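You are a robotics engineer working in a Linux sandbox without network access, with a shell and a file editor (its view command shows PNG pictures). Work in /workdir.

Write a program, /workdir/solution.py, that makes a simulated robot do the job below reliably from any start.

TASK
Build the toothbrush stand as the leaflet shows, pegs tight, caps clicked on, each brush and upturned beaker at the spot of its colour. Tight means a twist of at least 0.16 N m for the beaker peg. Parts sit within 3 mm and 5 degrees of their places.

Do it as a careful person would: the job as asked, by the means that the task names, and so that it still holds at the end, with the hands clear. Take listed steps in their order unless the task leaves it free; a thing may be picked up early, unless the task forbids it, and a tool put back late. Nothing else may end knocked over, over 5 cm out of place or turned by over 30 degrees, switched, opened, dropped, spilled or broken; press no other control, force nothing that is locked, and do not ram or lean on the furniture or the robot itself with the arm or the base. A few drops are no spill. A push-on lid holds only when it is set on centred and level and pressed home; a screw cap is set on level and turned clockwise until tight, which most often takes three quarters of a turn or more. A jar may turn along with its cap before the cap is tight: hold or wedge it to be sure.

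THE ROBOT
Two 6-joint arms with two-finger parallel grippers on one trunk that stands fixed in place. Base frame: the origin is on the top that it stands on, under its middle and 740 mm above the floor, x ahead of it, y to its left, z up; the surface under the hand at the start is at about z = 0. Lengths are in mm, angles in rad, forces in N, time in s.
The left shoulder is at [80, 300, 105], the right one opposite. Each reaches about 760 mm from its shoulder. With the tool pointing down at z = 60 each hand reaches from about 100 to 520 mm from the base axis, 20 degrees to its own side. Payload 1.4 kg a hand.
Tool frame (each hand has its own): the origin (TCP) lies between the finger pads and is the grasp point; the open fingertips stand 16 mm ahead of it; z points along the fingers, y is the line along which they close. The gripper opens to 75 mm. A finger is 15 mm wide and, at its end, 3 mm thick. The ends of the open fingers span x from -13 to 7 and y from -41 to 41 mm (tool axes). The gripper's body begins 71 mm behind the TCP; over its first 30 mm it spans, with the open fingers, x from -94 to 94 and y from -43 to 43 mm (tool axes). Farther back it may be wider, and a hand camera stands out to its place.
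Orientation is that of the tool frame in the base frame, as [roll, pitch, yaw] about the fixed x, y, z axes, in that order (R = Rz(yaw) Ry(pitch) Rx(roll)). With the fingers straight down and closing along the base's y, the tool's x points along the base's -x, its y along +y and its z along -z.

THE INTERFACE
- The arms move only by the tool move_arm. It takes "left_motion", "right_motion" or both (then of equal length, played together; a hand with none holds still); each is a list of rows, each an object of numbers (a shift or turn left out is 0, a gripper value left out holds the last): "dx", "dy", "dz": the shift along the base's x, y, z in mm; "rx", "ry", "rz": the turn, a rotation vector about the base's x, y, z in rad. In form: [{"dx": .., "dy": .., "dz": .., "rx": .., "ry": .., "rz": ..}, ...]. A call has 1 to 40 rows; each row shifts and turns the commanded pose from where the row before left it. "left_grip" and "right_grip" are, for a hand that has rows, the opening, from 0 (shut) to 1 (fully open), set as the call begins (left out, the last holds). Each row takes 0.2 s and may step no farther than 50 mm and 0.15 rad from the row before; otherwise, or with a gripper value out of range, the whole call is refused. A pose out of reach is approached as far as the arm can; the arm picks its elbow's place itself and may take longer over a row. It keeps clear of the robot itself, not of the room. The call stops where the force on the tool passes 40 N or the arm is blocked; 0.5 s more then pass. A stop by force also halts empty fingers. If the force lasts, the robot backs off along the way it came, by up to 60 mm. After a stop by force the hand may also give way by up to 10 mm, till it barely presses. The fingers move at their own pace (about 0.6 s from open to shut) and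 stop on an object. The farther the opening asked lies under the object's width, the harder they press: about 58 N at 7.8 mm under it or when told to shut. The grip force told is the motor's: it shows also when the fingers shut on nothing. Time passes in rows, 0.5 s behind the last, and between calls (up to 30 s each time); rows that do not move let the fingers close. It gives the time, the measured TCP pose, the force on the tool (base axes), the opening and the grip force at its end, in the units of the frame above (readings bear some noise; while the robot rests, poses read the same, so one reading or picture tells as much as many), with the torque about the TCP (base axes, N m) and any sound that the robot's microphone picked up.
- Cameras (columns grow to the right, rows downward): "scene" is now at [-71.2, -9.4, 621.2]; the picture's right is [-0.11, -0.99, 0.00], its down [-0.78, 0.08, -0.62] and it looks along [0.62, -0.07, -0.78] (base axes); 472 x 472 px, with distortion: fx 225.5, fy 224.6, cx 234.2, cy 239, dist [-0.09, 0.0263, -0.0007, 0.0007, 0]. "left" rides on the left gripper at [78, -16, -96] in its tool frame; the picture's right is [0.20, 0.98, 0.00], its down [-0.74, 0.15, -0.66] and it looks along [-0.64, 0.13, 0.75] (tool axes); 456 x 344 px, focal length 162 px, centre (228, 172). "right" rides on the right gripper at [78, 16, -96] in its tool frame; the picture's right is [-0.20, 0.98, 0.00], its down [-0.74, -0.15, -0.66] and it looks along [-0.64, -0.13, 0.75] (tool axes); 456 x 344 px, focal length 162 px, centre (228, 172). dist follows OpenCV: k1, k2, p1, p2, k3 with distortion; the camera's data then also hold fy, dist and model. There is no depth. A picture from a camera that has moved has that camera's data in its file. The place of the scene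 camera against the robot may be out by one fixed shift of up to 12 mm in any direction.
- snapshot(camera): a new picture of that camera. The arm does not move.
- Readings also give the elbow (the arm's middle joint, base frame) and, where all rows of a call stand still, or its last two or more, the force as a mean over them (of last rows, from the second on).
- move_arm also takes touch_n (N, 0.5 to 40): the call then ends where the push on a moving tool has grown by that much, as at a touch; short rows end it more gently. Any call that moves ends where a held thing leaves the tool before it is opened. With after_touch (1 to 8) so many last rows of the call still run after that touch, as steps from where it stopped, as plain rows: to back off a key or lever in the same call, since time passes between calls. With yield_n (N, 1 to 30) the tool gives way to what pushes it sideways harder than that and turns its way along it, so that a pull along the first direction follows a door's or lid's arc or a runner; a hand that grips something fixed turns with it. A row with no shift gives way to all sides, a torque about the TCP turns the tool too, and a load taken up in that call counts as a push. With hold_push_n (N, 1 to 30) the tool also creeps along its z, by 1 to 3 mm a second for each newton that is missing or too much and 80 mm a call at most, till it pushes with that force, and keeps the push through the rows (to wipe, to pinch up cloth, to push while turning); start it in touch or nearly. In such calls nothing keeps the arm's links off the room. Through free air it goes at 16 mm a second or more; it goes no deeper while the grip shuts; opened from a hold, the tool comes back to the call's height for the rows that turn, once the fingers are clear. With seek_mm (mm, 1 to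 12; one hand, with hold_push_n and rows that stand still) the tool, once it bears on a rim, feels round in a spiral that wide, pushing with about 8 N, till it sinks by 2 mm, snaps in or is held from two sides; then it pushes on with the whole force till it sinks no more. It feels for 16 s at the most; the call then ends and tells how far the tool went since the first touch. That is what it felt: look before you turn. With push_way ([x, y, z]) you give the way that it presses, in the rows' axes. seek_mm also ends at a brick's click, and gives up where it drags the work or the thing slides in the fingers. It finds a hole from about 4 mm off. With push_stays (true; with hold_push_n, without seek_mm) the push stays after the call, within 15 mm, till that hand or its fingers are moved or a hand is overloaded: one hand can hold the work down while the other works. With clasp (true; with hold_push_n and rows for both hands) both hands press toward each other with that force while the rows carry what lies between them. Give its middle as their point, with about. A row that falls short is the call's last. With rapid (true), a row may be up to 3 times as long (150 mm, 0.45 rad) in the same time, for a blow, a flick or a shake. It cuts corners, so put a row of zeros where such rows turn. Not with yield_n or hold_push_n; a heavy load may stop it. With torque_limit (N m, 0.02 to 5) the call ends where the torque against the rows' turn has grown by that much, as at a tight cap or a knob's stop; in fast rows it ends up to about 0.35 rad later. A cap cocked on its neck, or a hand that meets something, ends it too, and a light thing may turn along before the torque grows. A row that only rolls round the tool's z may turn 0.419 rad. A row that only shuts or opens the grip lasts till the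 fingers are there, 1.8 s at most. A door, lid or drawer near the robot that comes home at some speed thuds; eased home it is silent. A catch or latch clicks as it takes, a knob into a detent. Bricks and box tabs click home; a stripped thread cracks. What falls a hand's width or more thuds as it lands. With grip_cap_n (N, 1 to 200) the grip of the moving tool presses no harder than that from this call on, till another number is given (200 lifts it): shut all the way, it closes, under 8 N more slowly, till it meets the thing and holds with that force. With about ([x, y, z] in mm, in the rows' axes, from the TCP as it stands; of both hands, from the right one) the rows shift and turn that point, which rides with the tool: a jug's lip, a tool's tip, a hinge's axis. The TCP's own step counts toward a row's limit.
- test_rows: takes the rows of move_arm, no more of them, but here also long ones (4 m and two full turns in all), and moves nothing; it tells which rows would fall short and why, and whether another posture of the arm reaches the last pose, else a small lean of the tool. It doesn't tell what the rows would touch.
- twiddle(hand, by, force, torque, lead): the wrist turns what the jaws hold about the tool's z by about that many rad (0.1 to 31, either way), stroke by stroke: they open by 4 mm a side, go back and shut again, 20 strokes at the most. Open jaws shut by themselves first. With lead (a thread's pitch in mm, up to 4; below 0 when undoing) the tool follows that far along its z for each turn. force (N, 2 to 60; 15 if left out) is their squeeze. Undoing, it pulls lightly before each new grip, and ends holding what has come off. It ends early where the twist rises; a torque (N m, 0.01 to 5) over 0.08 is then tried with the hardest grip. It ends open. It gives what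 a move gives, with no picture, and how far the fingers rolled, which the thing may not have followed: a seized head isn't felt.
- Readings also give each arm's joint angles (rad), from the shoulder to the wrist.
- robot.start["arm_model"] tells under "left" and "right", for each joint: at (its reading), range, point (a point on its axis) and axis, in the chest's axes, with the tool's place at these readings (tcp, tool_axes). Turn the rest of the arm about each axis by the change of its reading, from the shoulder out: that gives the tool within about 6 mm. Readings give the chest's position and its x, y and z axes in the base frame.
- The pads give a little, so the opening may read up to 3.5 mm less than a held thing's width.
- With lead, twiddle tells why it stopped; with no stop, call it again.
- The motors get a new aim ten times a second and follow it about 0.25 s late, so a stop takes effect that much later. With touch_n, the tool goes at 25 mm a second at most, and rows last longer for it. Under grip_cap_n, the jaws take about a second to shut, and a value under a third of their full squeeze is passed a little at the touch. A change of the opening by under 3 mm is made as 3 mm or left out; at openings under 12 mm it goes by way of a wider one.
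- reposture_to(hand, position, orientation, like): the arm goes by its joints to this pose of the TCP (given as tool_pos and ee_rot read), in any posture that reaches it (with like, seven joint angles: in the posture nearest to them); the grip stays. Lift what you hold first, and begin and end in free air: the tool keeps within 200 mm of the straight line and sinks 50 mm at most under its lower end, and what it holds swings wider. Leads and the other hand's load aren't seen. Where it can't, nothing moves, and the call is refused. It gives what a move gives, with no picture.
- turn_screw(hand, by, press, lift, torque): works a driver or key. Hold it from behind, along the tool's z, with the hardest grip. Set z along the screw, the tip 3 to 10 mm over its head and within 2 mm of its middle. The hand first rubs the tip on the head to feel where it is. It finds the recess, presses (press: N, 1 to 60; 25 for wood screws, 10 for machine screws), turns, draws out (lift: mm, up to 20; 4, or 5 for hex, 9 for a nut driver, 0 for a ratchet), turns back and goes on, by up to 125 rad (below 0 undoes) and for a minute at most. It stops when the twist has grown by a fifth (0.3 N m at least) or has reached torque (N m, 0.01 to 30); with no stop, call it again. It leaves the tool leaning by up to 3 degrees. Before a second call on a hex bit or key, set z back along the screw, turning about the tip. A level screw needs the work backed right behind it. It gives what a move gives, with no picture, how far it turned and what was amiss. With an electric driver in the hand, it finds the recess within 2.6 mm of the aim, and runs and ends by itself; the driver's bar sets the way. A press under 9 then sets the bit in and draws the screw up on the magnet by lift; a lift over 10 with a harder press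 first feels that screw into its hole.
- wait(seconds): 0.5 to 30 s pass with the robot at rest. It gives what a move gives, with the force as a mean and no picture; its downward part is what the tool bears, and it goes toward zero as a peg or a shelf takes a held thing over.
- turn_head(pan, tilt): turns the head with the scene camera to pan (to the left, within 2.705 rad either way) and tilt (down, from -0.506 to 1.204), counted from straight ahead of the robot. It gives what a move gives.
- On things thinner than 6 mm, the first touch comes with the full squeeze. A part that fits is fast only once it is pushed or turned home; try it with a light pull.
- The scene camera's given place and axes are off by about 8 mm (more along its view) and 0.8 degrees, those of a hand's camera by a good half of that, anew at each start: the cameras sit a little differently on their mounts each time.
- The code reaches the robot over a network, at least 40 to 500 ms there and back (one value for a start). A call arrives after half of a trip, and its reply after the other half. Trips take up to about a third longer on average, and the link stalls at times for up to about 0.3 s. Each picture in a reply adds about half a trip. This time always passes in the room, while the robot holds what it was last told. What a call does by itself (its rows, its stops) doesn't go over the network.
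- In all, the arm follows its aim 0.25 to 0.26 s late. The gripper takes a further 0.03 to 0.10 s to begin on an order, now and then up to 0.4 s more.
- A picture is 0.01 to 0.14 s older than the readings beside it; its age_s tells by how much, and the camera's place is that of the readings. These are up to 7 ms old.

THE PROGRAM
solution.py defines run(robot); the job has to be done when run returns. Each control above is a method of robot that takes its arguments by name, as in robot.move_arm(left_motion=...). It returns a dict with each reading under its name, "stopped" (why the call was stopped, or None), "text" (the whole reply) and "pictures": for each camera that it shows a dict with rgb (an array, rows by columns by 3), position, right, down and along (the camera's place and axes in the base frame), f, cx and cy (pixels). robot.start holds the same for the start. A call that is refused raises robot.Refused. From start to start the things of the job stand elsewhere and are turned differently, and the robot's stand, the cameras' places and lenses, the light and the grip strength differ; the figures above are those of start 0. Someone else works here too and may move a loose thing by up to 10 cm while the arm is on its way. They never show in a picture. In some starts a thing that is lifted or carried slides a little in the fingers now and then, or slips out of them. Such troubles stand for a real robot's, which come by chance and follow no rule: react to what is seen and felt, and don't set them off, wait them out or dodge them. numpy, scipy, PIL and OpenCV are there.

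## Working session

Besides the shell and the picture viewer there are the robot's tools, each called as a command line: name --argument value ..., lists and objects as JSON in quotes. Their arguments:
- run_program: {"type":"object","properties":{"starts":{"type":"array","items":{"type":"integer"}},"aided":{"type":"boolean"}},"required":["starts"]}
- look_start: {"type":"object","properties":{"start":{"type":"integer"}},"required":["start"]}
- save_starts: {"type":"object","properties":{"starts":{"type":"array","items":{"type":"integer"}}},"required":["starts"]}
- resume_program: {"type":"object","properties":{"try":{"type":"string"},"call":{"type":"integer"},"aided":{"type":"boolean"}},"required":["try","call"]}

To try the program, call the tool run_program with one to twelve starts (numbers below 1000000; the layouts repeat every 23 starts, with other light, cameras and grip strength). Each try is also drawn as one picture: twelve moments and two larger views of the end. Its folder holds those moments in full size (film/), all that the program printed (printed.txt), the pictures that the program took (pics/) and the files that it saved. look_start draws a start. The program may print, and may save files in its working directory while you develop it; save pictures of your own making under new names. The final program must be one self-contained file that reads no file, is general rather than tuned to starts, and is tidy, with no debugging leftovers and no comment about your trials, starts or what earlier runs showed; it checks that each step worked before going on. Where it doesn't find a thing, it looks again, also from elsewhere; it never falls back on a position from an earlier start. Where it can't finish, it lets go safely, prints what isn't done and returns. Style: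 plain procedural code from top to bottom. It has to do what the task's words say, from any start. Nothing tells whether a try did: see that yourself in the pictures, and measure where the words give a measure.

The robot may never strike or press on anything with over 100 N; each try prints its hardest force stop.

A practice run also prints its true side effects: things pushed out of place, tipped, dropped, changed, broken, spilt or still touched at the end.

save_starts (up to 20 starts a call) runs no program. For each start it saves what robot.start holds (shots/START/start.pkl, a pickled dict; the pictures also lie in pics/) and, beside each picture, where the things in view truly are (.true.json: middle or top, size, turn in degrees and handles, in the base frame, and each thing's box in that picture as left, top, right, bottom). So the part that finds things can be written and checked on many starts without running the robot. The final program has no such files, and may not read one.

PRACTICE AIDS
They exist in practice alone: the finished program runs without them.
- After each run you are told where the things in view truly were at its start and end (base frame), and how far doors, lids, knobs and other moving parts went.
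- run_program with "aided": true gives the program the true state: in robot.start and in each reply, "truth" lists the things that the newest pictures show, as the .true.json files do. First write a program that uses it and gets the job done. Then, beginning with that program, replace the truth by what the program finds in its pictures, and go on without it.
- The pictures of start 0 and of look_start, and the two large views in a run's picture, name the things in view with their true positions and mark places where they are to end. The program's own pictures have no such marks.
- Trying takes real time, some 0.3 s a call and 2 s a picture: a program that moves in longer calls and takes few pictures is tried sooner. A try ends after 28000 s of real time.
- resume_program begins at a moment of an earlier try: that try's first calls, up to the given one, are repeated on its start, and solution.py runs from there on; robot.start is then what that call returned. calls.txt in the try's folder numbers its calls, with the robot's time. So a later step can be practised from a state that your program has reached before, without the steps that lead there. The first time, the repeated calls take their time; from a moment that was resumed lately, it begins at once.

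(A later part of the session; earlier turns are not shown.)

```bash
cd /workdir; cat src/e_vision.py src/f_find.py; cat dev/h.py dev/t26.py dev/st.py
```

```text
# ---------------------------------------------------------------- pictures

def view_of(camera, picture):
    """A picture with its lens, its colours against those of the table, and the robot as it then stood."""
    arm = next((arm for arm in world.arms if arm.side == camera), None)
    rgb = np.asarray(picture["rgb"], np.float32)
    view = Bag(arm=arm, given=given_pose(picture), rgb=rgb, light=(rgb / 255) ** 2.2, maps={},
               focal=np.array([picture["f"], picture.get("fy", picture["f"])]),
               middle=np.array([picture["cx"], picture["cy"]]) - 0.5, lens=np.array(picture.get("dist", [0.0] * 5)))
    if arm:
        note_joints(arm, solve(arm.shoulder, view.given @ inv(arm.given_mount)))
    view.joints = {arm.side: arm.joints for arm in world.arms}
    view.hands = {arm.side: Bag(name="hand", paint="dark", solids=hand_solids(arm.gap), gap=arm.gap, holder=arm,
                                pose=np.eye(4), slot=None, coarse=3, vague=0, loose=False) for arm in world.arms}
    logs = np.log(rgb + 4)
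    colours = np.dstack([logs[..., 0] - logs[..., 2], logs[..., 1] - (logs[..., 0] + logs[..., 2]) / 2, logs.mean(2)])
    lit = colours[:150 if arm else None:2, ::2].reshape(-1, 3)
    lit = lit[lit[:, 2] > np.median(lit[:, 2]) - 0.6]
    bluest = lit[:, 0] < np.percentile(lit[:, 0], 8) + 0.08
    table, before = np.median(lit[bluest], 0), world.table_colours.get(camera)
    if before is not None and table[0] > before[0] + 0.06:
        table = before
    world.table_colours[camera] = table
    view.colours = colours - table
    return view


def given_pose(picture):
    axes = Rotation.from_matrix(np.c_[picture["right"], picture["down"], picture["along"]])
    return pose_of(axes.as_matrix(), np.array(picture["position"], float))


def likeness(view, paint):
    """How much each pixel looks like a paint, from 0 to 1."""
    if paint not in view.maps:
        low, high = np.array(PAINTS[paint], np.float32).T
        outside = np.maximum(np.maximum(low - view.colours, view.colours - high), 0) / np.float32([0.05, 0.04, 0.13])
        view.maps[paint] = np.exp(-0.5 * (outside ** 2).sum(2))
    return view.maps[paint]


def distort(view, flat):
    k1, k2, p1, p2, k3 = view.lens
    if not k1:
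        return flat
    square = np.minimum((flat ** 2).sum(-1, keepdims=True), 4)
    return (flat * (1 + square * (k1 + square * (k2 + square * k3)))
            + 2 * flat[..., :1] * flat[..., 1:] * [p1, p2] + (square + 2 * flat ** 2) * [p2, p1])


def pixels_of(view, points):
    return distort(view, points[..., :2] / np.maximum(points[..., 2:], 1)) * view.focal + view.middle


def rays_of(view, pixels):
    flat = wanted = (pixels - view.middle) / view.focal
    for _ in range(6):
        flat = flat + wanted - distort(view, flat)
    return np.concatenate([flat, np.ones_like(flat[..., :1])], -1)


def lookup(image, pixels):
    return cv2.remap(image, pixels.astype(np.float32), None, cv2.INTER_LINEAR, borderMode=cv2.BORDER_REPLICATE)


def stage(view):
    """All known solids and the balls of the arms, in the camera's frame."""
    to_eye = inv(eye_of(view)[0])
    things = [thing for thing in world.things + world.fixed if thing.pose is not None]
    things += [view.hands[view.arm.side]] if view.arm else []
    tools = {arm.side: true_frames(arm, view.joints[arm.side])[6] for arm in world.arms}
    poses = [to_eye @ (tools[thing.holder.side] @ thing.pose if thing.holder else thing.pose) for thing in things]
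    balls = [robot_balls(arm, view.joints[arm.side],
                         np.zeros((0, 4)) if arm is view.arm else hand_balls(arm, view.hands[arm.side].gap))
             for arm in world.arms]
    return Bag(things=list(zip(things, poses)), centres=carry(to_eye, np.concatenate([b[0] for b in balls])),
               radii=np.concatenate([b[1] for b in balls]))


def first_hits(things, rays):
    """For rays from the camera: the depth of the first solid they meet, and the number of its thing."""
    depths, owners, ways = np.full(len(rays), np.inf), np.full(len(rays), -1), unit(rays)
    for number, (thing, pose) in enumerate(things):
        for solid in thing.solids:
            if solid.role == "mark":
                continue
            centre = carry(pose, solid.centre)
            along = ways @ centre
            near = np.flatnonzero((centre @ centre - along ** 2 < solid.radius ** 2) & (along > -solid.radius))
            if len(near):
                normals = solid.normals @ pose[:3, :3].T
                rates = rays[near] @ normals.T + 1e-12
                reach = (solid.offsets + normals @ pose[:3, 3]) / rates
                entry, leave = np.where(rates < 0, reach, -np.inf).max(1), np.where(rates > 0, reach, np.inf).min(1)
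                hit = (entry < leave) & (entry > 0) & (entry < depths[near])
                depths[near[hit]], owners[near[hit]] = entry[hit], number
    return depths, owners


def behind_arms(scenery, points):
    ways = unit(points)
    along = ways @ scenery.centres.T
    crossed = (scenery.centres ** 2).sum(1) - along ** 2 < (scenery.radii + 3) ** 2
    return (crossed & (along > 0) & (along < norm(points, axis=1)[:, None])).any(1)


def solid_edges(view, solid, pose):
    """Points on the outline and the creases of a solid: each with a neighbour along the edge and one on the face."""
    eye = -pose[:3, 3] @ pose[:3, :3]
    front = solid.normals @ eye > solid.offsets
    one, other = front[solid.edges[:, 2]], front[solid.edges[:, 3]]
    chosen = (one != other) | (one & other & solid.sharp & (solid.role == "body"))
    edges, crease = solid.edges[chosen], (one & other)[chosen]
    if not len(edges):
        return np.zeros((0, 10))
    starts, ends = solid.corners[edges[:, 0]], solid.corners[edges[:, 1]]
    lengths = norm(unit(starts - eye) - unit(ends - eye), axis=1) * view.focal[0] + 1e-9
    count = int(np.clip(lengths.sum() / 2.5, 16, 200))
    stations = (np.arange(count) + 0.5) * lengths.sum() / count
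    k = np.searchsorted(np.cumsum(lengths), stations)
    share = ((np.cumsum(lengths)[k] - stations) / lengths[k])[:, None]
    points = starts[k] * share + ends[k] * (1 - share)
    faces = np.where(front[edges[k, 3]], edges[k, 3], edges[k, 2])
    return np.c_[points, points + 0.01 * unit(ends - starts)[k], points + 0.01 * unit(solid.middles[faces] - points),
                 crease[k]]


def visible_edges(view, scenery, thing, pose):
    """The edges of a thing that the camera can see, with normals that point away from its paint."""
    solids = [solid for solid in thing.solids if solid.role != "blind"]
    found = [solid_edges(view, solid, pose) for solid in solids]
    mark, faint = np.repeat([(solid.role == "mark", solid.faint) for solid in solids], [len(rows) for rows in found], 0).T
    found = np.concatenate(found)
    crease, seen = found[:, 9] > 0, carry(pose, found[:, :9].reshape(-1, 3, 3))
    pixels, along, inward = np.moveaxis(pixels_of(view, seen), 1, 0)
    normals = unit((along - pixels)[:, ::-1] * [1, -1])
    normals *= (np.sign(((pixels - inward) * normals).sum(1)) * np.where(mark, -1, 1))[:, None]
    seen, size = seen[:, 0], np.array(view.rgb.shape[1::-1])
    k = np.flatnonzero((seen[:, 2] > 15) & (pixels > 3).all(1) & (pixels < size - 4).all(1))
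    things = [(thing, pose)] + [entry for entry in scenery.things if entry[0] is not thing]
    beside = [rays_of(view, pixels[k] + side * normals[k]) for side in (2, -2)]
    depths, owners = (hits.reshape(3, -1) for hits in first_hits(things, np.concatenate([seen[k] / seen[k, 2:]] + beside)))
    alike = np.array([other.paint == thing.paint for other, _ in things] + [False])[owners[1]]
    hidden = (depths[0] < seen[k, 2] - 1) | ((depths[1:] < seen[k, 2] - 3) & (owners[1:] > 0)).any(0)
    k = k[~hidden & ~(alike & ~crease[k] & ~mark[k]) & ~behind_arms(scenery, seen[k])]
    return Bag(points=found[k, :3], pixels=pixels[k], normals=normals[k], crease=crease[k], telling=~(crease | faint)[k],
               share=len(k) / max(len(found), 1))


def edge_slopes(view, edges, pose):
    """How far each edge moves along its normal, in pixels, with each component of a twist of the thing."""
    seen = carry(pose, edges.points)
    across = edges.normals * view.focal / seen[:, 2:]
    pull = np.c_[across, -(across * seen[:, :2]).sum(1) / seen[:, 2]] @ pose[:3, :3]
    return np.c_[pull, np.cross(edges.points, pull)]


def match_edges(view, paint, edges, reach):
    """How far along each normal the picture has an edge with the paint behind it, and whether it has one."""
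    steps = np.arange(-reach - 3, reach + 3.1, 0.5)
    line = edges.pixels[:, None] + steps[:, None] * edges.normals[:, None]
    sideways = (edges.normals[:, ::-1] * [0.7, -0.7])[:, None]
    light = sum(lookup(view.light, line + k * sideways) for k in (-1, 0, 1)) / 3
    painted = lookup(likeness(view, paint), line)
    change = norm(np.gradient(light, axis=1), axis=2)
    contrast = norm(np.gradient(light ** 0.45, axis=1), axis=2)
    inner = slice(6, -6)
    peaks = (contrast[:, inner] >= contrast[:, 5:-7]) & (contrast[:, inner] >= contrast[:, 7:-5])
    before, after = np.max([painted[:, k:k - 12] for k in (0, 2, 4)], 0), painted[:, 10:-2]
    scores = peaks * np.minimum(contrast[:, inner], 0.05) * before * np.where(edges.crease[:, None], 1, 1 - 0.7 * after)
    best = (scores * np.exp(-0.5 * (steps[inner] / reach) ** 2)).argmax(1)
    rows = np.arange(len(best))
    window = change[rows[:, None], best[:, None] + np.arange(3, 10)]
    window = np.maximum(window - 0.3 * window.max(1, keepdims=True), 1e-9)
    return steps[best + 6] + window @ np.arange(-1.5, 1.6, 0.5) / window.sum(1), scores[rows, best] > 0.005


def rough_fit(view, scenery, thing, pose, root):
    """Draws poses from what is known and keeps closing in on those that best enclose the thing's paint."""
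    mean, spread = np.zeros(6), 1.3 * np.eye(6)
    for _ in range(7):
        edges = visible_edges(view, scenery, thing, pose @ twist(root @ mean))
        k = np.flatnonzero(~edges.crease)
        if len(k) < 8:
            break
        reach = np.sqrt(((edge_slopes(view, edges, pose) @ root @ spread) ** 2).sum(1).mean())
        if reach < 1:
            break
        k, blur = k[::1 + len(k) // 90], np.clip(reach / 2, 1, 5)
        painted = cv2.GaussianBlur(likeness(view, thing.paint), (0, 0), blur)
        draws = mean + RANDOM.normal(size=(300, 6)) @ spread.T
        pixels = pixels_of(view, carry(pose @ twist(draws @ root.T), edges.points[k]))
        step = (blur + 0.5) * edges.normals[k]
        scores = (lookup(painted, pixels - step) - lookup(painted, pixels + step)).mean(1) - 0.002 * (draws ** 2).sum(1)
        best = draws[np.argsort(-scores)[:30]]
        mean, spread = best.mean(0), np.linalg.cholesky(np.cov(best.T) + 0.1 * spread @ spread.T)
    return mean


def vagueness(thing, pose):
    """The covariance of what one picture cannot tell: how far off a thing is, and how it leans toward the camera."""
    middle = thing.solids[0].centre
    ray = middle + pose[:3, 3] @ pose[:3, :3]
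    across = np.cross(unit(ray), [0, 0, 1])
    root = np.c_[np.r_[ray, 0, 0, 0], np.r_[np.cross(middle, across), across]] * thing.vague
    return root @ root.T


def fit(view, scenery, thing, pose, root):
    """Fits a thing's edges to the picture, from a pose before the camera and the root of its covariance."""
    guess = rough_fit(view, scenery, thing, pose, root)
    for reach in (4, 3, 2, 1.5):
        fitted = pose @ twist(root @ guess)
        edges = visible_edges(view, scenery, thing, fitted)
        if edges.telling.sum() < 8:
            return None
        offsets, found = match_edges(view, thing.paint, edges, reach)
        slopes = edge_slopes(view, edges, fitted)
        noise, rates, start = max(reach / 5, 0.35) * np.where(edges.crease, 1.5, 1), slopes @ root, guess
        misses = offsets
        for scale in (4, 2, 1, 1):
            trust = found / noise ** 2 / (1 + (misses / noise / scale) ** 2)
            guess = np.linalg.solve(rates.T * trust @ rates + np.eye(6), rates.T * trust @ (offsets + rates @ start))
            misses = offsets - rates @ (guess - start)
    good = found & (np.abs(misses) < 0.8)
    information = slopes.T * trust @ slopes + 1e-6 * np.eye(6) / MODEL_ERROR ** 2
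    alone = np.linalg.solve(information, slopes.T * trust @ offsets)
    model_error = np.diag((thing.coarse + 2 * (not view.arm)) * MODEL_ERROR) ** 2 + vagueness(thing, fitted)
    weight = np.linalg.cholesky(inv(inv(information) + model_error)).T
    return Bag(pose=fitted, weight=weight, rest=alone, quality=good[edges.telling].mean(), count=good[~edges.crease].sum(),
               share=edges.share, surprise=norm(guess), best=pose @ twist(root @ guess), edges=edges, offsets=offsets, found=found)


# ---------------------------------------------------------------- finding things and keeping track of them

def root_of(covariance):
    values, vectors = np.linalg.eigh(covariance)
    return vectors * np.sqrt(np.maximum(values, 0))


def convincing(sighting):
    return sighting is not None and sighting.quality > 0.6 and sighting.count >= 10 and sighting.surprise < 6


def merit(sighting):
    return sighting.count / 4 - sighting.surprise ** 2 / 2 if sighting else 0


def weight_of(sighting):
    return sighting.count * sighting.quality ** 3 if sighting else 0


def play_of(thing):
    """The root of the covariance of a slip in the fingers or of a nudge."""
    if thing.holder:
        return with_spin(adjoint(inv(thing.pose)) * [4, 0.3, 4, 0.02, 0.12, 0.02], 0.2 * (thing.name == "brush"))
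    return doubt_of(thing.pose, 4, 0.5 * (not thing.engaged), 0.02, 0.08 * (thing.kind.symmetry < 24 or abs(thing.pose[2, 2]) < 0.9), thing.points.mean(0))


def track(thing, view, doubtful=0.45):
    """Looks for a thing where it is expected. True if seen, False if it is not there, None if it is out of sight."""
    pose, slopes = expected(thing, view)
    scenery = stage(view)
    edges = visible_edges(view, scenery, thing, pose)
    if edges.telling.sum() < 11:
        return None
    covariance = slopes @ world.covariance @ slopes.T + np.diag(2 * thing.coarse * MODEL_ERROR) ** 2 + vagueness(thing, pose)
    sighting = fit(view, scenery, thing, pose, root_of(covariance))
    play = None
    if thing.loose and view.arm and not (convincing(sighting) and sighting.surprise < 3 and sighting.quality > 0.8):
        root = play_of(thing)
        shifted = fit(view, scenery, thing, pose, root_of(covariance + root @ root.T))
        if convincing(shifted) and merit(shifted) > merit(sighting) + 4:
            sighting, play = shifted, root
    thing.sighting = sighting
    if thing.loose and not (thing.holder or thing.engaged) and not (sighting and sighting.quality > doubtful) \
            and find_again(thing, view, 1.5 * weight_of(sighting)):
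        return True
    if not convincing(sighting):
        return False
    if play is not None:
        print("    shifted", thing.name, untwist(inv(pose) @ sighting.best).round(2))  # dev
        loosen(thing, play)
    absorb_sighting(thing, view, sighting)
    return True


def unexplained(view, scenery):
    """The pixels that show neither the robot nor a known thing."""
    height, width = view.rgb.shape[:2]
    grid = np.stack(np.meshgrid(np.arange(1, width, 3), np.arange(1, height, 3)), -1)
    rays = rays_of(view, grid.reshape(-1, 2))
    covered = (first_hits(scenery.things, rays)[1] >= 0) | behind_arms(scenery, 2000 * rays)
    covered = cv2.resize(covered.reshape(grid.shape[:2]).astype(np.uint8), None, fx=3, fy=3, interpolation=cv2.INTER_NEAREST)
    return np.pad(cv2.dilate(covered, np.ones((5, 5))) == 0, (0, 2), "edge")[:height, :width]


def on_level(view, pixels, height):
    """Where the rays through pixels come down to a height; far away if they do not."""
    eye = eye_of(view)[0]
    ways = rays_of(view, pixels) @ eye[:3, :3].T
    return eye[:3, 3] + ways * (eye[2, 3] - height) / np.maximum(-ways[..., 2:], 1e-3)


def guesses(thing, view, free, rests):
    """For each patch of a thing's paint and each way it can rest, the poses on the table that fill the patch best."""
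    to_eye, size = inv(eye_of(view)[0]), np.sort(np.ptp(thing.points, axis=0))
    mask = cv2.morphologyEx(((likeness(view, thing.paint) > 0.5) & free).astype(np.uint8), cv2.MORPH_OPEN, np.ones((2, 2)))
    mask = binary_fill_holes(cv2.morphologyEx(mask, cv2.MORPH_CLOSE, np.ones((3, 3))))
    evidence = np.pad(np.float32(np.where(mask, 1, -1 * free))[1:-1, 1:-1], 1)
    _, _, stats, middles = cv2.connectedComponentsWithStats(mask.astype(np.uint8))
    yaws = np.arange(72) * PI / 36
    for area, middle in zip(stats[1:, 4], middles[1:]):
        for rest in rests:
            points = carry(rest, thing.points)
            centre = points.mean(0)
            spot = on_level(view, middle, centre[2])
            if not over_table(spot) or not 0.12 < area * (carry(to_eye, spot)[2] / view.focal[0]) ** 2 / size[1:].prod() < 4:
                continue
            slides = RANDOM.normal(size=(2, 80, 72)) * size[2] * np.linspace(0, 0.2, 80)[:, None]
            poses = shift(spot[0] + slides[0], spot[1] + slides[1]) @ turn(Z, yaws) @ shift(*-centre[:2])
            spokes = (points - centre)[::1 + len(points) // 40]
            inner, outer = (lookup(evidence, pixels_of(view, carry(to_eye @ poses.reshape(-1, 4, 4), centre + scale * spokes)))
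                            .reshape(80, 72, -1) for scale in (0.85, 1.2))
            scores = np.where(inner.mean(2) > 0.1, inner.mean(2) - 0.3 * (outer > 0.5).mean(2), -np.inf)
            period = 2 * PI / (thing.kind.symmetry if abs(rest[2, 2]) > 0.9 else 1)
            for _ in range(3):
                k = np.unravel_index(scores.argmax(), scores.shape)
                if scores[k] > -np.inf:
                    yield poses[k] @ rest
                scores[:, np.abs((yaws - yaws[k[1]] + period / 2) % period - period / 2) < 0.5] = -np.inf


def map_table(view):
    """Adds what a picture shows of the table top to its known outline."""
    mask = cv2.erode((likeness(view, "table") > 0.6).astype(np.uint8), np.ones((3, 3)))
    _, labels, stats, _ = cv2.connectedComponentsWithStats(mask)
    rows, columns = np.nonzero(np.isin(labels, np.flatnonzero(stats[:, 4] > 1500)) & (mask > 0))
    points = on_level(view, np.c_[columns, rows][::7], 0)[:, :2]
    points = np.r_[world.table, points[norm(points, axis=1) < 1200]].astype(np.float32)
    world.table = cv2.convexHull(points)[:, 0]


def over_table(point, margin=-10):
    """Whether a point is on the table and about within reach."""
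    return cv2.pointPolygonTest(world.table, (float(point[0]), float(point[1])), True) > margin \
        and min(norm(point[:2] - arm.shoulder[:2, 3]) for arm in world.arms) < 720


def try_guesses(thing, view, poses, least, fixture=None):
    """Puts a thing at the pose that the picture bears out best, if it bears out any."""
    scenery, to_eye, results = stage(view), inv(eye_of(view)[0]), []
    middle, size = thing.points.mean(0), np.ptp(thing.points, axis=0).max()
    for pose in poses:
        root = doubt_of(pose, 1, 0.5, 0.03, 0.1) if fixture else doubt_of(pose, 3 + size / 20, thing.coarse, 0.015, 0.1, middle)
        eye_slopes = adjoint(inv(pose)) @ eye_of(view)[1]
        if not fixture:
            root = root_of(root @ root.T + eye_slopes @ world.covariance @ eye_slopes.T)
        sighting = fit(view, scenery, thing, to_eye @ pose, root)
        if convincing(sighting) and sighting.share > 0.25 and weight_of(sighting) > least:
            results.append((weight_of(sighting), inv(to_eye) @ sighting.best, pose, sighting))
    if not results:
        return False
    _, pose, guess, thing.sighting = max(results, key=lambda result: result[0])
    if fixture:
        believe(thing, guess, doubt_of(guess, 0.8, 0.3, 0.02, 0.15 if thing.name == "brush" else 0.02), fixture)
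    else:
        level = shift(*carry(pose, middle)[:2]) @ turn(Z, untwist(pose @ inv(guess))[5]) @ shift(*-carry(guess, middle)[:2]) @ guess
        flat, angular = abs(level[2, 2]) < 0.9, thing.kind.symmetry < 24
        believe(thing, level, with_spin(doubt_of(level, 30, 0.2, 0.002, 0.3 * (angular or flat), middle), 0.25 * flat * angular))
    absorb_sighting(thing, view, thing.sighting)
    return True
import sys,glob,pickle,json,time,numpy as np,cv2
sys.path.insert(0,'/workdir/dev')
from mont import mont,snaps
np.set_printoptions(precision=2,suppress=True,linewidth=200)
def source(): return ''.join(open(f).read() for f in sorted(glob.glob('/workdir/src/*.py')))
def load():
    import types
    m=types.ModuleType('sol');open('/tmp/sol_cat.py','w').write(source());exec(compile(source(),'/tmp/sol_cat.py','exec'),m.__dict__);return m
def overlay(m,view,sc=2,balls=False,crop=None):
    im=cv2.resize(view.rgb.astype(np.uint8),None,fx=sc,fy=sc,interpolation=cv2.INTER_CUBIC);s=m.stage(view)
    for t,p in s.things:
        if t.paint is None or t.name in('mast','pedestal'): continue
        e=m.visible_edges(view,s,t,p)
        if not len(e.pixels): continue
        off,f=m.match_edges(view,t.paint,e,1.5)
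        for uv,o,k in zip(e.pixels,off,f): cv2.circle(im,tuple(map(int,np.round((uv+.5)*sc-.5))),1 if sc>2 else 0,(0,255,0) if k and abs(o)<.8 else (255,0,0),-1)
    if balls:
        for c,r in zip(s.centres,s.radii):
            if c[2]>30: cv2.circle(im,tuple(map(int,(m.pixels_of(view,c)+.5)*sc)),int(r/np.linalg.norm(c)*view.focal[0]*sc*np.linalg.norm(c)/c[2]),(255,255,0),1)
    return im[:int(crop*sc)] if crop else im
from st import *
run=sys.argv[1]
fs=sorted(glob.glob('/workdir/runs/%s/cp_*.pkl'%run))
for f in fs:
    W=pickle.load(open(f,'rb'))[0];foot=W['things'][0]
    print(f[-8:-4],' | '.join('%s %5.2f+-%.2f'%(t.paint[:3],S.untwist(np.linalg.inv(foot.pose)@t.pose)[5],np.sqrt(W['covariance'][t.slot,t.slot][5,5])) for t in W['things'] if t.name=='brush' and t.pose is not None))
"""st.py run n1 n2 ...: replays saved studies and draws the overlay after each"""
from h import *
S=load()
def restore(f):
    import __main__
    st,(cam,pic),first=pickle.load(open(f,'rb'))
    S.world.__dict__.update(st);S.world.covariance=S.world.covariance.astype(float)
    if np.ndim(pic['rgb'])<3: pic['rgb']=cv2.imdecode(pic['rgb'],1)
    for t in S.world.things:
        t.kind=S.KINDS[t.name];t.solids,t.points=t.kind.solids,t.kind.points
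    for t in S.world.fixed:
        for x in t.solids: x.faint=False
    cov=S.world.covariance.copy();err=[a.errors.copy() for a in S.world.arms]
    v=S.view_of(cam,pic);S.world.covariance=cov
    for a,e in zip(S.world.arms,err): a.errors=e
    return v,first
if __name__=='__main__':
    A=dict(a.split('=') for a in sys.argv[2:] if '=' in a);ims=[]
    sc=int(A.get('sc',2));x0,y0,x1,y1=map(int,A.get('crop','60,0,400,240').split(','))
    for n in [a for a in sys.argv[2:] if '=' not in a]:
        v,first=restore('/workdir/runs/%s/st_%04d.pkl'%(sys.argv[1],int(n)))
        if 'pre' not in A: S.study(v,first)
        im=overlay(S,v,sc) if 'raw' not in A else cv2.resize(v.rgb.astype(np.uint8),None,fx=sc,fy=sc,interpolation=cv2.INTER_CUBIC)
        im=im[y0*sc:y1*sc,x0*sc:x1*sc].copy();cv2.putText(im,n,(4,14),0,.5,(255,255,255));ims.append(im)
    c=int(A.get('cols',2));ims+=[ims[0]*0]*(-len(ims)%c)
    cv2.imwrite('/workdir/v/st.png',np.vstack([np.hstack(ims[i:i+c]) for i in range(0,len(ims),c)])[...,::-1])
```

```bash
cd /workdir; awk '/move brush yellow/{f=1} f' runs/029_start40/log.txt | cut -c1-190 | head -150
```

```text
move brush yellow right tilt 52 cost 8.9 [200. -87.  18.] t=995
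#434  look right rack9/3 brus9/1 brus9/0 brus8/1 brus8/1
#436  look right rack8/2 brus9/1 brus8/1 brus8/1 brus9/1
    reach [1.4 0.5 2.6]
    reach [-0.3  0.  -1.5]
    gap 11.0 58.0
#442  look right rack8/1 brus8/0 brus8/1 brus6/1 brus8/1
    held [ 0.393  0.384 -1.381  0.007  0.003  0.006] 11.0
#444  look right rack9/0 brus9/0 brus7/0 brus8/0 brus10/0 brid9/0 beak10/0 cap10/2 cap9/0
    held [ 0.536  0.438 -1.35   0.014  0.003  0.011] 11.0
    watch 77 options, worth 1.86 [  8.  80. 232.]
#447  look left foot8/2 hold9/0 post9/0 post9/0 brus9/1 brid10/0 dish10/0 beak9/1 beak9/0 cap10/0
#448  look right rack9/1 brus9/1 brus8/1 brus7/1 brus10/0 brid10/1 beak10/0 cap9/0 cap9/1
    held [ 0.469  0.4   -0.326  0.016  0.001  0.012] 11.0
    peck [-1.3 -1.3 86.  -5.7 -6.5  3. ] [1. 0. 2.] t=1038
#451  look left foot8/1 hold9/0 post10/0 post8/0 brus8/1 brid10/0 dish10/0 beak9/0 beak10/0 cap10/0
#452  look right foot9/2 leaf10/1 post9/0 post10/0 brus9/0 brus7/1 brus10/0 brus9/0 brid10/0 dish9/0 beak10/1 beak9/0 cap6/1 cap10/1
    held [ 0.436  0.384 -0.047  0.015  0.001  0.011] 11.0
    peck [ 0.5 -0.3  4.  -4.3 -0.7 -2.9] [1. 1. 2.] t=1046
#455  look left foot7/1 hold9/0 post10/0 post9/0 brus8/1 brid9/0 dish10/0 beak9/0 cap10/0
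#456  look right foot8/1 leaf9/1 rack8/0 post9/0 post9/0 brus8/0 brus7/1 brus7/0 brus9/0 brid8/1 dish9/0 beak8/1 beak9/1 cap8/1 cap10/0
    held [0.521 0.388 0.021 0.014 0.001 0.011] 11.0
    centre [ 1.1 -0.4 -0. ] [ 0.4  0.3 -1.4 -0.6  2.2 -4.6] [ 0. -1.  3.] t=1052
#458  look left foot8/0 hold8/0 post10/0 post8/0 brus8/1 brid9/0 dish10/0 beak9/0 beak9/0 cap9/0
#459  look right foot8/1 leaf9/2 post9/0 post10/0 brus10/0 brus7/0 brus7/0 brus9/0 brid6/0 dish9/1 beak8/1 beak9/1 cap8/3 cap10/2
    held [0.554 0.405 0.116 0.016 0.002 0.012] 11.0
          seen [ 1.1 -0.1 -0. ] [ 0.1  0.3 -1.2 -2.   4.5 -7.9] [ 0. -1.  3.] t=1052
#463  look left foot8/0 hold9/0 post9/0 post9/0 brus9/1 brid9/0 dish10/0 beak9/0 beak9/0 cap10/0
#464  look right foot9/2 rack9/1 hold9/0 post9/0 post9/0 brus10/0 brus9/1 brus8/0 brus10/0 brid9/1 dish10/0 beak9/1 beak9/0 cap8/1 cap8/0
placed brush yellow [-2.  -0.1 -0.2] 0.027 yaw -0.02 q 0.93 t=1059
== checkpoint 465 t=1066 cpu=134
#466  look scene foot8/1 leaf9/1 hold9/0 beak8/0
move brush dark right tilt 45 cost 10.1 [ 200. -160.   18.] t=1066
#469  look right rack9/3 brus9/1 brus8/1 brus9/1
#471  look right rack9/2 brus9/0 brus9/1 brus9/1
    reach [-1.5  2.6 -0. ]
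    gap 11.0 58.5
#475  look right rack8/1 brus8/0 brus9/0 brus8/0
    held [-0.642  0.29  -0.628 -0.004 -0.003 -0.003] 11.0
#477  look right rack9/0 brus10/0 brus9/1 brus8/1 brus8/1 brid9/1 beak9/1 cap10/1
    held [-0.838  0.32  -0.593 -0.007 -0.005 -0.008] 11.0
    watch 51 options, worth 1.84 [288.  63. 254.]
#480  look left foot!5/1 post9/0 brus9/2 brus7/0 brus!5/1 brid9/1 dish9/0 beak10/2
#481  look right rack9/0 brus10/0 brus8/1 brus7/0 brus7/0 brid9/0 beak9/0 cap10/1
    held [-0.802  0.339 -0.518 -0.009 -0.005 -0.01 ] 11.0
    peck [-0.9 -0.5 86.  -3.6 -3.6 -3.2] [-0. -0.  2.] t=1110
#484  look left foot!5/1 brus9/1 brus8/0 brus!5/4 brid10/1 dish9/0 beak9/2
#485  look right foot9/1 rack9/1 post10/1 post10/1 brus10/0 brus9/2 brus6/0 brus9/1 brid9/1 dish9/0 beak10/0 beak9/0 cap6/0 cap7/2
    held [-0.918  0.349 -0.463 -0.011 -0.008 -0.012] 11.0
    peck [ 0.7 -2.2  5.2 -5.5 -2.4  3.5] [1. 1. 3.] t=1118
#488    shifted brush [-7.44  4.21  4.45 -0.01  0.    0.07]
  look left foot7/1 brus8/1 brus6/0 brus7/2 brid9/1 dish10/0 beak9/1
#489    shifted brush [ 7.31 -9.07  0.35 -0.06 -0.02 -0.11]
  look right foot9/1 rack9/1 post10/1 post10/1 brus10/0 brus8/2 brus9/0 brus9/0 brid9/1 dish9/1 beak9/0 beak9/0 cap!5/0 cap9/1
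    held [-1.263  0.254  0.751 -0.011 -0.008 -0.013] 11.0
    centre [ 0.7  0.9 -0. ] [-0.9  0.  -0.6  9.3  6.2 -0.5] [ 1. -0.  4.] t=1123
#491  look left foot!6/1 brus9/2 brus7/0 brid9/0 dish9/0 beak9/1
#492  look right foot8/2 rack9/0 post9/0 post9/1 brus10/0 brus8/1 brus10/0 brus9/0 brid9/1 dish9/0 beak9/0 beak8/0 cap7/1 cap9/0
    held [-1.222  0.26   0.746 -0.01  -0.008 -0.012] 11.0
          seen [ 1.4 -0.2 -0. ] [ 0.1  0.7 -0.5 10.1  6.6 -7.2] [ 1. -0.  4.] t=1123
    centre [-2.1  1.1 -0. ] [-1.2 -2.9 -0.3  2.8  5.6  1.5] [ 0. -1.  4.] t=1127
#494  look left foot!5/0 brus8/2 brus8/1 brid9/0 dish10/1 beak9/1
#495  look right foot8/2 rack9/1 post9/0 post10/0 brus10/0 brus8/1 brus8/0 brus9/0 brid9/1 dish9/1 beak9/0 beak8/0 cap8/1 cap10/0
    held [-1.17   0.268  0.771 -0.01  -0.008 -0.012] 11.0
          seen [-1.7  0.4 -0. ] [-0.4 -2.5 -0.4  2.7  4.3 -3.3] [ 0. -1.  4.] t=1127
    centre [-0.5  0.5 -0. ] [-0.5 -1.3 -0.7 -0.3  0.5  5.4] [-0. -0.  4.] t=1131
#497  look left foot!6/0 brus9/2 brus8/0 brid9/0 dish10/1 beak9/0
#498  look right foot8/1 rack9/0 post9/0 post10/0 brus10/0 brus8/0 brus8/0 brus9/0 brid9/0 dish9/1 beak9/0 beak8/0 cap6/1 cap9/1
    held [-1.127  0.278  0.787 -0.009 -0.008 -0.011] 11.0
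          seen [-0.7  1.2 -0. ] [-1.2 -1.5 -0.6 -2.   2.4  5.1] [-0. -0.  4.] t=1131
    centre [ 0.7  1.1 -0. ] [-1.1 -0.1 -0.7  6.2  7.1  2. ] [-1.  0.  4.] t=1135
#500  look left foot6/1 brus9/2 brus8/0 brid9/0 dish10/1 beak9/0
#501  look right foot8/1 rack9/0 post10/0 post10/0 brus9/0 brus9/1 brus8/0 brus9/0 brid9/0 dish9/1 beak8/1 beak8/1 cap7/1 cap9/0
    held [-1.119  0.282  0.802 -0.008 -0.008 -0.01 ] 11.0
          seen [ 0.7  1.1 -0. ] [-1.2 -0.  -0.6  7.6  8.1  1.8] [-1.  0.  4.] t=1135
    centre [-0.4  1.3 -0. ] [-1.4 -1.1 -0.5  8.9  7.7  2.5] [1. 0. 4.] t=1140
#503  look left foot!6/1 brus9/1 brus8/0 brid9/0 dish9/1 beak9/0
#504  look right foot8/2 rack9/0 post9/0 post10/0 brus9/0 brus8/1 brus8/0 brus9/0 brid9/1 dish9/1 beak9/1 beak8/0 cap8/1 cap9/0
    held [-1.104  0.283  0.82  -0.008 -0.008 -0.01 ] 11.0
          seen [-0.1  0.3 -0. ] [-0.4 -0.8 -0.5  9.1  6.2 -0.2] [1. 0. 4.] t=1140
#508  look left foot!5/1 brus8/1 brus7/0 brus8/0 brid9/0 dish10/1 beak9/0
#509  look right foot8/1 rack9/0 post10/0 post9/0 brus10/0 brus8/1 brus8/0 brus9/1 brid9/0 dish9/1 beak10/0 beak10/1 cap!5/0 cap10/1
placed brush dark [-1.4  2.  -0.1] 0.004 yaw 0.01 q 0.94 t=1147
== checkpoint 510 t=1154 cpu=147
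#511  look scene foot7/1 leaf9/1 hold9/0 brus9/0 brus10/0 brid8/0 dish10/0 beak9/1 cap10/0
move brush red right tilt 68 cost 10.6 [199. -52.  18.] t=1154
#514  look right rack9/5 brus9/0 brus9/0
#516  look right rack8/3 brus9/1 brus9/1
    reach [-2.4  0.4  0.8]
    reach [ 1.7  0.7 -0. ]
    gap 11.0 58.2
#522    shifted brush [-0.92 -6.52 -1.   -0.07  0.01  0.12]
  look right rack8/1 brus9/1 brus8/0
    held [ 2.363 -0.337 -0.053 -0.119  0.053 -0.024] 11.0
#525  look right leaf8/1 brus8/1 brus7/1 brus6/1
    held [ 2.669 -0.378  0.042 -0.118  0.052 -0.024] 11.0
    watch 80 options, worth 2.03 [ 19. 149. 240.]
#528    shifted foot [-0.09 -3.26 -2.28  0.    0.01 -0.01]
  look left foot8/2 hold9/2 post10/0 brus9/2 brus9/2 brus9/1 brid9/0 dish9/1 beak9/1 beak9/1 cap10/0
#529  look right leaf9/1 brus8/1 brus7/1 brus7/0 brid9/2
    held [ 3.014 -0.498  1.56  -0.112  0.009 -0.03 ] 11.0
    peck [-3.5 -3.7 86.3 -2.3 18.8 -0.1] [ 0. -0.  2.] t=1206
#532  look left foot8/1 hold9/0 post10/0 brus8/1 brus8/2 brus9/0 brid9/1 dish9/1 beak9/1 beak9/1 cap10/0
#533  look right foot10/0 leaf9/2 post10/0 post10/1 brus8/1 brus9/2 brus8/1 brus9/2 brid8/2 dish9/1 beak9/2 cap7/3 cap8/2
    held [ 2.954 -0.51   1.468 -0.112  0.01  -0.031] 11.0
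    peck [-3.3 -2.9  7.4 -1.2 25.7 -2.8] [ 1. -1.  2.] t=1214
#536  look left foot9/0 hold9/0 post10/0 brus6/0 brus9/0 brus9/0 brid9/0 dish9/1 beak9/0 beak10/0 cap10/0
#537  look right leaf9/2 post10/0 post9/1 brus7/0 brus9/1 brus9/2 brid9/3 dish8/2 beak9/2 cap7/1 cap8/1
    held [ 3.031 -0.5    1.432 -0.11   0.01  -0.03 ] 11.0
    centre [-2.5  3.8 -0. ] [-4.  -3.2 -0.9  2.9 20.3 -6.4] [ 1. -1.  2.] t=1219
#539  look left foot9/0 hold9/0 post9/0 brus7/0 brus8/0 brus9/0 brid9/1 dish9/1 beak9/0 beak10/1 cap10/1
#540    shifted brush [-2.44 -5.5   0.64 -0.01  0.01  0.15]
    shifted cap [-2.8  -0.83  0.64 -0.01  0.01  0.  ]
    shifted bridge [ 0.09 -0.55 -0.33 -0.01 -0.    0.01]
  look right foot8/0 leaf10/2 post10/1 post9/2 brus8/1 brus9/2 brus9/1 brid9/1 dish9/1 beak9/1 beak10/0 cap9/1 cap8/1
    held [ 3.036 -0.501  1.56  -0.11   0.01  -0.031] 11.0
          seen [-1.3  2.6 -0. ] [-2.8 -2.1 -0.9  3.1 18.3 -9.6] [ 1. -1.  2.] t=1219
    centre [-1.8  1.2 -0. ] [-1.4 -2.6 -2.   2.5 15.4 -1. ] [ 1. -0.  2.] t=1223
#542  look left foot9/0 hold10/0 post9/0 brus6/0 brus8/1 brus9/0 brid10/0 dish8/1 beak9/0 beak10/0 cap10/2
#543  look right foot10/0 leaf10/2 post10/0 post9/1 brus7/1 brus9/1 brus9/1 brid9/0 dish9/1 beak9/2 beak10/0 cap9/1 cap8/0
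    held [ 3.052 -0.493  1.516 -0.11   0.01  -0.031] 11.0
          seen [-1.4  1.3 -0. ] [-1.5 -2.1 -1.9  3.3 17.4 -3.3] [ 1. -0.  2.] t=1223
    centre [-1.1  2.4 -0. ] [-2.7 -1.9 -2.5 -0.5 23.6 -4.7] [-1.  0.  2.] t=1227
#545  look left foot9/0 hold9/0 post10/0 brus7/0 brus9/0 brus9/0 brid8/0 dish9/2 beak9/0 beak10/0 cap10/1
#546  look right foot10/0 leaf9/2 post10/1 post9/0 brus8/0 brus9/1 brus9/1 brid9/1 dish9/1 beak9/1 beak10/0 cap9/0 cap8/1
    held [ 3.095 -0.492  1.453 -0.111  0.01  -0.031] 11.0
          seen [-1.1  2.6 -0. ] [-2.8 -1.9 -2.1  0.3 25.  -3.8] [-1.  0.  2.] t=1227
    centre [-2.1  0.8 -0. ] [-1.1 -2.9 -0.8 -1.  26.8 -2.1] [1. 1. 1.] t=1231
#548  look left foot8/0 hold9/0 post10/0 brus!5/1 brus9/0 brus9/0 brid9/0 dish9/1 beak9/0 beak10/0 cap10/0
#549  look right foot9/0 leaf10/2 post10/0 post9/1 brus7/1 brus9/1 brus9/1 brid9/0 dish9/1 beak9/1 beak10/0 cap8/2 cap8/1
    held [ 3.106 -0.483  1.434 -0.111  0.011 -0.031] 11.0
          seen [-1.6  0.7 -0. ] [-1.  -2.5 -0.9 -1.1 26.5 -3.7] [1. 1. 1.] t=1231
    centre [-1.8  1.3 -0. ] [-1.6 -2.6 -2.1 -1.9 27.5 -0.8] [-0.  0.  1.] t=1236
#551  look left foot8/0 hold9/0 post9/0 brus6/0 brus8/1 brus9/1 brid9/0 dish9/2 beak9/0 beak10/0 cap10/0
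#552  look right foot8/0 leaf10/2 post10/2 post9/1 brus7/1 brus9/2 brus9/1 brid9/1 dish9/2 beak9/1 beak9/0 cap8/1 cap8/1
    held [ 3.134 -0.469  1.456 -0.11   0.011 -0.032] 11.0
          seen [-1.3  1.9 -0. ] [-2.2 -2.1 -1.9 -0.  29.8 -2.1] [-0.  0.  1.] t=1236
    centre [-1.6  0.9 -0. ] [-1.1 -2.4 -1.4 -4.3 26.   2.8] [ 0. -0.  2.] t=1240
#554  look left foot9/0 hold9/0 post10/0 brus7/0 brus7/1 brus8/1 brid9/0 dish9/1 beak9/0 beak10/0 cap10/1
#555  look right foot9/1 leaf9/2 post10/2 post9/1 brus7/1 brus9/1 brus9/1 brid9/0 dish9/2 beak9/2 beak10/0 cap8/1 cap8/1
    held [ 3.135 -0.463  1.46  -0.109  0.011 -0.031] 11.0
          seen [-1.4  0.6 -0. ] [-0.9 -2.3 -1.5 -5.3 25.8  0.6] [ 0. -0.  2.] t=1240
#559  look left foot9/0 hold9/0 post9/0 brus9/2 brus8/1 brus9/1 brid9/0 dish8/1 beak9/0 beak10/0 cap10/0
#560  look right foot8/1 post10/1 post9/1 brus9/1 brus9/1 brus10/0 brus9/1 brid9/1 dish9/1 beak9/1 beak9/1 cap8/3 cap8/1
placed brush red [-1.2  0.9 -0.4] 0.008 yaw -0.00 q 0.92 t=1246
== checkpoint 561 t=1252 cpu=163
#562  look scene foot7/1 leaf9/2 rack9/0 hold9/0 brus9/0 beak9/1 cap!6/0
move brush pink right tilt 68 cost 10.5 [ 200. -124.   17.] t=1252
#565  look right rack9/2 brus9/1 beak!3/3
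#567  look right rack8/2 brus9/1
```

```bash
cd /workdir/dev; cat > t30.py <<'E'
"""t30.py run: per picture, a free fit of each standing brush: offset of its head (foot axes)"""
from st import *
import re
run=sys.argv[1];log=open('/workdir/runs/%s/log.txt'%run).read().split('\n')
i0=next(i for i,l in enumerate(log) if l.startswith('placed brush'))
last={}
for l in log[i0:]:
    m=re.match(r'#(\d+)',l)
    if not m:
        if l.startswith(('move','Setb','placed brush','    peck','    centre','    watch','    reach')): print(l[:100])
        continue
    f='/workdir/runs/%s/st_%04d.pkl'%(run,int(m[1]))
    try: v,first=restore(f)
    except FileNotFoundError: continue
    W=S.world;foot=W.things[0]
    for t in W.things:
        if t.name in('foot','bridge','dish') : S.track(t,v)
    o=''
    for t in S.named('brush'):
        if t.pose is None or t.holder or t.support is not foot: o+=' '*24;continue
        S.loosen(t,S.doubt_of(t.pose,1,.2,.03,.05,(0,0,10)))
        if S.track(t,v):
            P=np.linalg.inv(foot.pose)@t.pose;h=S.carry(P,[0,0,150]);h[0]-=min(S.BRUSH_X,key=lambda x:abs(x-h[0]))
            o+=' %s %5.1f %5.1f y%5.2f |'%(t.paint[:3],h[0],h[1],S.untwist(P)[5])
        else: o+=' %s%18s |'%(t.paint[:3],'-')
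    print('      ',m[1],v.arm.side[0],o)
E
export OMP_NUM_THREADS=1; python t30.py 029_start40 > ../v/a40.txt & python t30.py 029_start62 > ../v/a62.txt; wait; cat ../v/a40.txt | cut -c1-120 | awk '/move brush red/{f=1} f'
```

```text
move brush red right tilt 68 cost 10.6 [199. -52.  18.] t=1154
       514 r                          yel                 - |                         dar                 - |
       516 r                          yel                 - |                         dar                 - |
    reach [-2.4  0.4  0.8]
    reach [ 1.7  0.7 -0. ]
       522 r                          yel                 - |                         dar                 - |
       525 r                          yel  -0.0  -0.4 y-0.08 |                         dar  -3.2  -4.1 y-0.00 |
    watch 80 options, worth 2.03 [ 19. 149. 240.]
       528 l                          yel   0.8   1.7 y-0.07 |                         dar  -1.9  -0.8 y-0.04 |
       529 r                          yel  -0.3  -0.6 y-0.07 |                         dar  -2.7  -2.1 y-0.02 |
    peck [-3.5 -3.7 86.3 -2.3 18.8 -0.1] [ 0. -0.  2.] t=1206
       532 l                          yel  -3.5  -1.7 y-0.07 |                         dar  -2.5  -0.7 y-0.01 |
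       533 r                          yel  -0.1   1.1 y-0.00 |                         dar  -2.1  -1.1 y-0.02 |
    peck [-3.3 -2.9  7.4 -1.2 25.7 -2.8] [ 1. -1.  2.] t=1214
       536 l                          yel  -0.3   2.0 y-0.09 |                         dar  -2.1  -0.6 y-0.02 |
       537 r                          yel  -0.5  -0.0 y 0.04 |                         dar  -1.8  -0.6 y-0.01 |
    centre [-2.5  3.8 -0. ] [-4.  -3.2 -0.9  2.9 20.3 -6.4] [ 1. -1.  2.] t=1219
       539 l                          yel  -0.4   2.1 y-0.10 |                         dar  -2.4  -0.8 y-0.01 |
    shifted bridge [-0.78 -0.91 -0.11 -0.02  0.    0.01]
       540 r                          yel  -0.2   1.9 y 0.04 |                         dar  -1.9  -0.3 y-0.01 |
    centre [-1.8  1.2 -0. ] [-1.4 -2.6 -2.   2.5 15.4 -1. ] [ 1. -0.  2.] t=1223
       542 l                          yel  -0.9   1.2 y 0.05 |                         dar  -2.5  -0.1 y-0.02 |
       543 r                          yel  -0.1   1.1 y 0.05 |                         dar  -1.6  -0.6 y-0.02 |
    centre [-1.1  2.4 -0. ] [-2.7 -1.9 -2.5 -0.5 23.6 -4.7] [-1.  0.  2.] t=1227
       545 l                          yel  -0.2   1.1 y 0.05 |                         dar  -2.6  -0.3 y-0.02 |
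       546 r                          yel  -0.3   1.4 y 0.05 |                         dar  -1.9  -0.6 y-0.01 |
    centre [-2.1  0.8 -0. ] [-1.1 -2.9 -0.8 -1.  26.8 -2.1] [1. 1. 1.] t=1231
       548 l                          yel  -0.4   1.6 y 0.05 |                         dar  -1.7  -1.9 y-0.01 |
       549 r                          yel  -0.2   0.6 y 0.07 |                         dar  -1.8  -0.5 y 0.00 |
    centre [-1.8  1.3 -0. ] [-1.6 -2.6 -2.1 -1.9 27.5 -0.8] [-0.  0.  1.] t=1236
       551 l                          yel   0.1   0.5 y 0.06 |                         dar  -1.9  -1.1 y-0.01 |
       552 r                          yel   0.3   0.4 y 0.04 |                         dar  -1.3  -0.8 y-0.01 |
    centre [-1.6  0.9 -0. ] [-1.1 -2.4 -1.4 -4.3 26.   2.8] [ 0. -0.  2.] t=1240
       554 l                          yel   0.2   0.5 y 0.06 |                         dar  -1.5  -1.8 y-0.01 |
       555 r                          yel   0.2   0.3 y 0.06 |                         dar  -1.9  -1.3 y-0.02 |
       559 l  red  -3.9  -3.2 y-0.02 | yel  -3.7  -2.1 y 0.04 |                         dar  -0.9  -2.9 y-0.01 |
       560 r  red  -0.8  -5.3 y-0.00 | yel   0.2   0.4 y 0.02 |                         dar  -1.3  -0.3 y-0.01 |
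placed brush red [-1.2  0.9 -0.4] 0.008 yaw -0.00 q 0.92 t=1246
move brush pink right tilt 68 cost 10.5 [ 200. -124.   17.] t=1252
       565 r  red                 - | yel                 - |                         dar                 - |
       567 r  red                 - | yel                 - |                         dar                 - |
    reach [0.3 1.6 2. ]
       571 r  red                 - | yel                 - |                         dar                 - |
       573 r  red  -0.6  -2.0 y-0.00 | yel   0.4   0.1 y 0.05 |                         dar  -2.4  -2.3 y 0.00 |
    watch 104 options, worth 2.15 [ 68.  73. 262.]
       576 l  red  -1.9  -1.7 y-0.02 | yel  -0.9  -0.3 y 0.00 |                         dar  -2.0  -1.3 y-0.03 |
       577 r  red  -0.3   0.0 y 0.00 | yel   0.6   2.7 y-0.03 |                         dar  -1.6  -1.5 y 0.01 |
    peck [-4.1 -4.7 83.1 -7.2 -1.5  1.7] [-1.  1.  2.] t=1298
       580 l  red  -1.8  -1.3 y-0.01 | yel   2.1   2.5 y 0.00 |                         dar  -2.2  -0.9 y-0.02 |
    shifted bridge [-0.82 -0.78  0.11  0.01 -0.   -0.04]
       581 r  red   1.2  -1.7 y-0.04 | yel   0.8   2.7 y-0.10 |                         dar  -1.7  -4.5 y 0.01 |
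    peck [-2.9 -3.5  4.  -2.6  6.3  0.1] [-1.  1.  2.] t=1306
       584 l  red  -2.0  -1.7 y-0.04 | yel  -0.4   0.0 y-0.01 |                         dar   0.5   0.9 y-0.02 |
    shifted bridge [-0.68 -0.58 -0.32 -0.02  0.   -0.02]
       585 r  red  -1.3  -0.3 y-0.08 | yel   0.3   0.9 y-0.10 |                         dar  -2.6  -4.7 y 0.05 |
    centre [-2.2  1.  -0. ] [-1.1 -3.  -1.9  1.2  3.6  0.5] [-0.  1.  3.] t=1311
       587 l  red  -1.7  -1.2 y-0.03 | yel  -0.2   0.4 y-0.01 |                         dar  -2.3  -1.1 y-0.00 |
    shifted bridge [-2.09 -1.17 -0.1   0.01  0.01 -0.01]
    shifted dish [ 1.2   1.5   0.14  0.   -0.    0.  ]
       588 r  red  -2.3  -0.5 y-0.07 | yel  -0.1   0.3 y-0.10 |                         dar  -2.7  -4.1 y 0.07 |
       592 l  red  -0.1   0.5 y-0.04 | yel   0.4   1.1 y-0.01 | pin  -4.5  -3.6 y-0.01 | dar   4.3   5.3 y-0.02 |
       593 r  red  -0.8  -1.2 y-0.05 | yel   0.5   0.7 y-0.06 | pin  -0.7  -4.1 y-0.03 | dar   4.9   4.8 y 0.02 |
placed brush pink [-2.   0.9 -0.4] 0.007 yaw -0.03 q 0.89 t=1317
       598 l  red  -2.0  -0.9 y-0.03 | yel   1.4   1.6 y 0.03 | pin  -5.9  -4.0 y-0.07 | dar   5.7   6.1 y-0.03 |
       601 r  red  -0.3  -1.6 y-0.02 | yel  -0.0  -0.5 y 0.02 | pin  -0.5  -7.1 y-0.03 | dar   4.7   4.3 y 0.02 |
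placed brush red [-0.8  0.8 -1.2] 0.008 yaw -0.03 q 1.00 t=1348
placed brush yellow [ 0.3 -0.5 -2.6] 0.009 yaw 0.01 q 0.88 t=1348
placed brush pink [-2.3  0.9 -0.5] 0.005 yaw -0.06 q 0.91 t=1348
placed brush dark [ 2.4 -2.3 -1.9] 0.074 yaw 0.00 q 0.94 t=1348
       604 l  red  -0.8  -0.1 y-0.03 | yel   1.4   2.4 y-0.02 | pin  -1.6  -2.4 y-0.03 | dar   6.9   7.7 y-0.01 |
placed brush dark [ 3.  -2.7 -1.9] 0.075 yaw -0.01 q 0.96 t=1362
```

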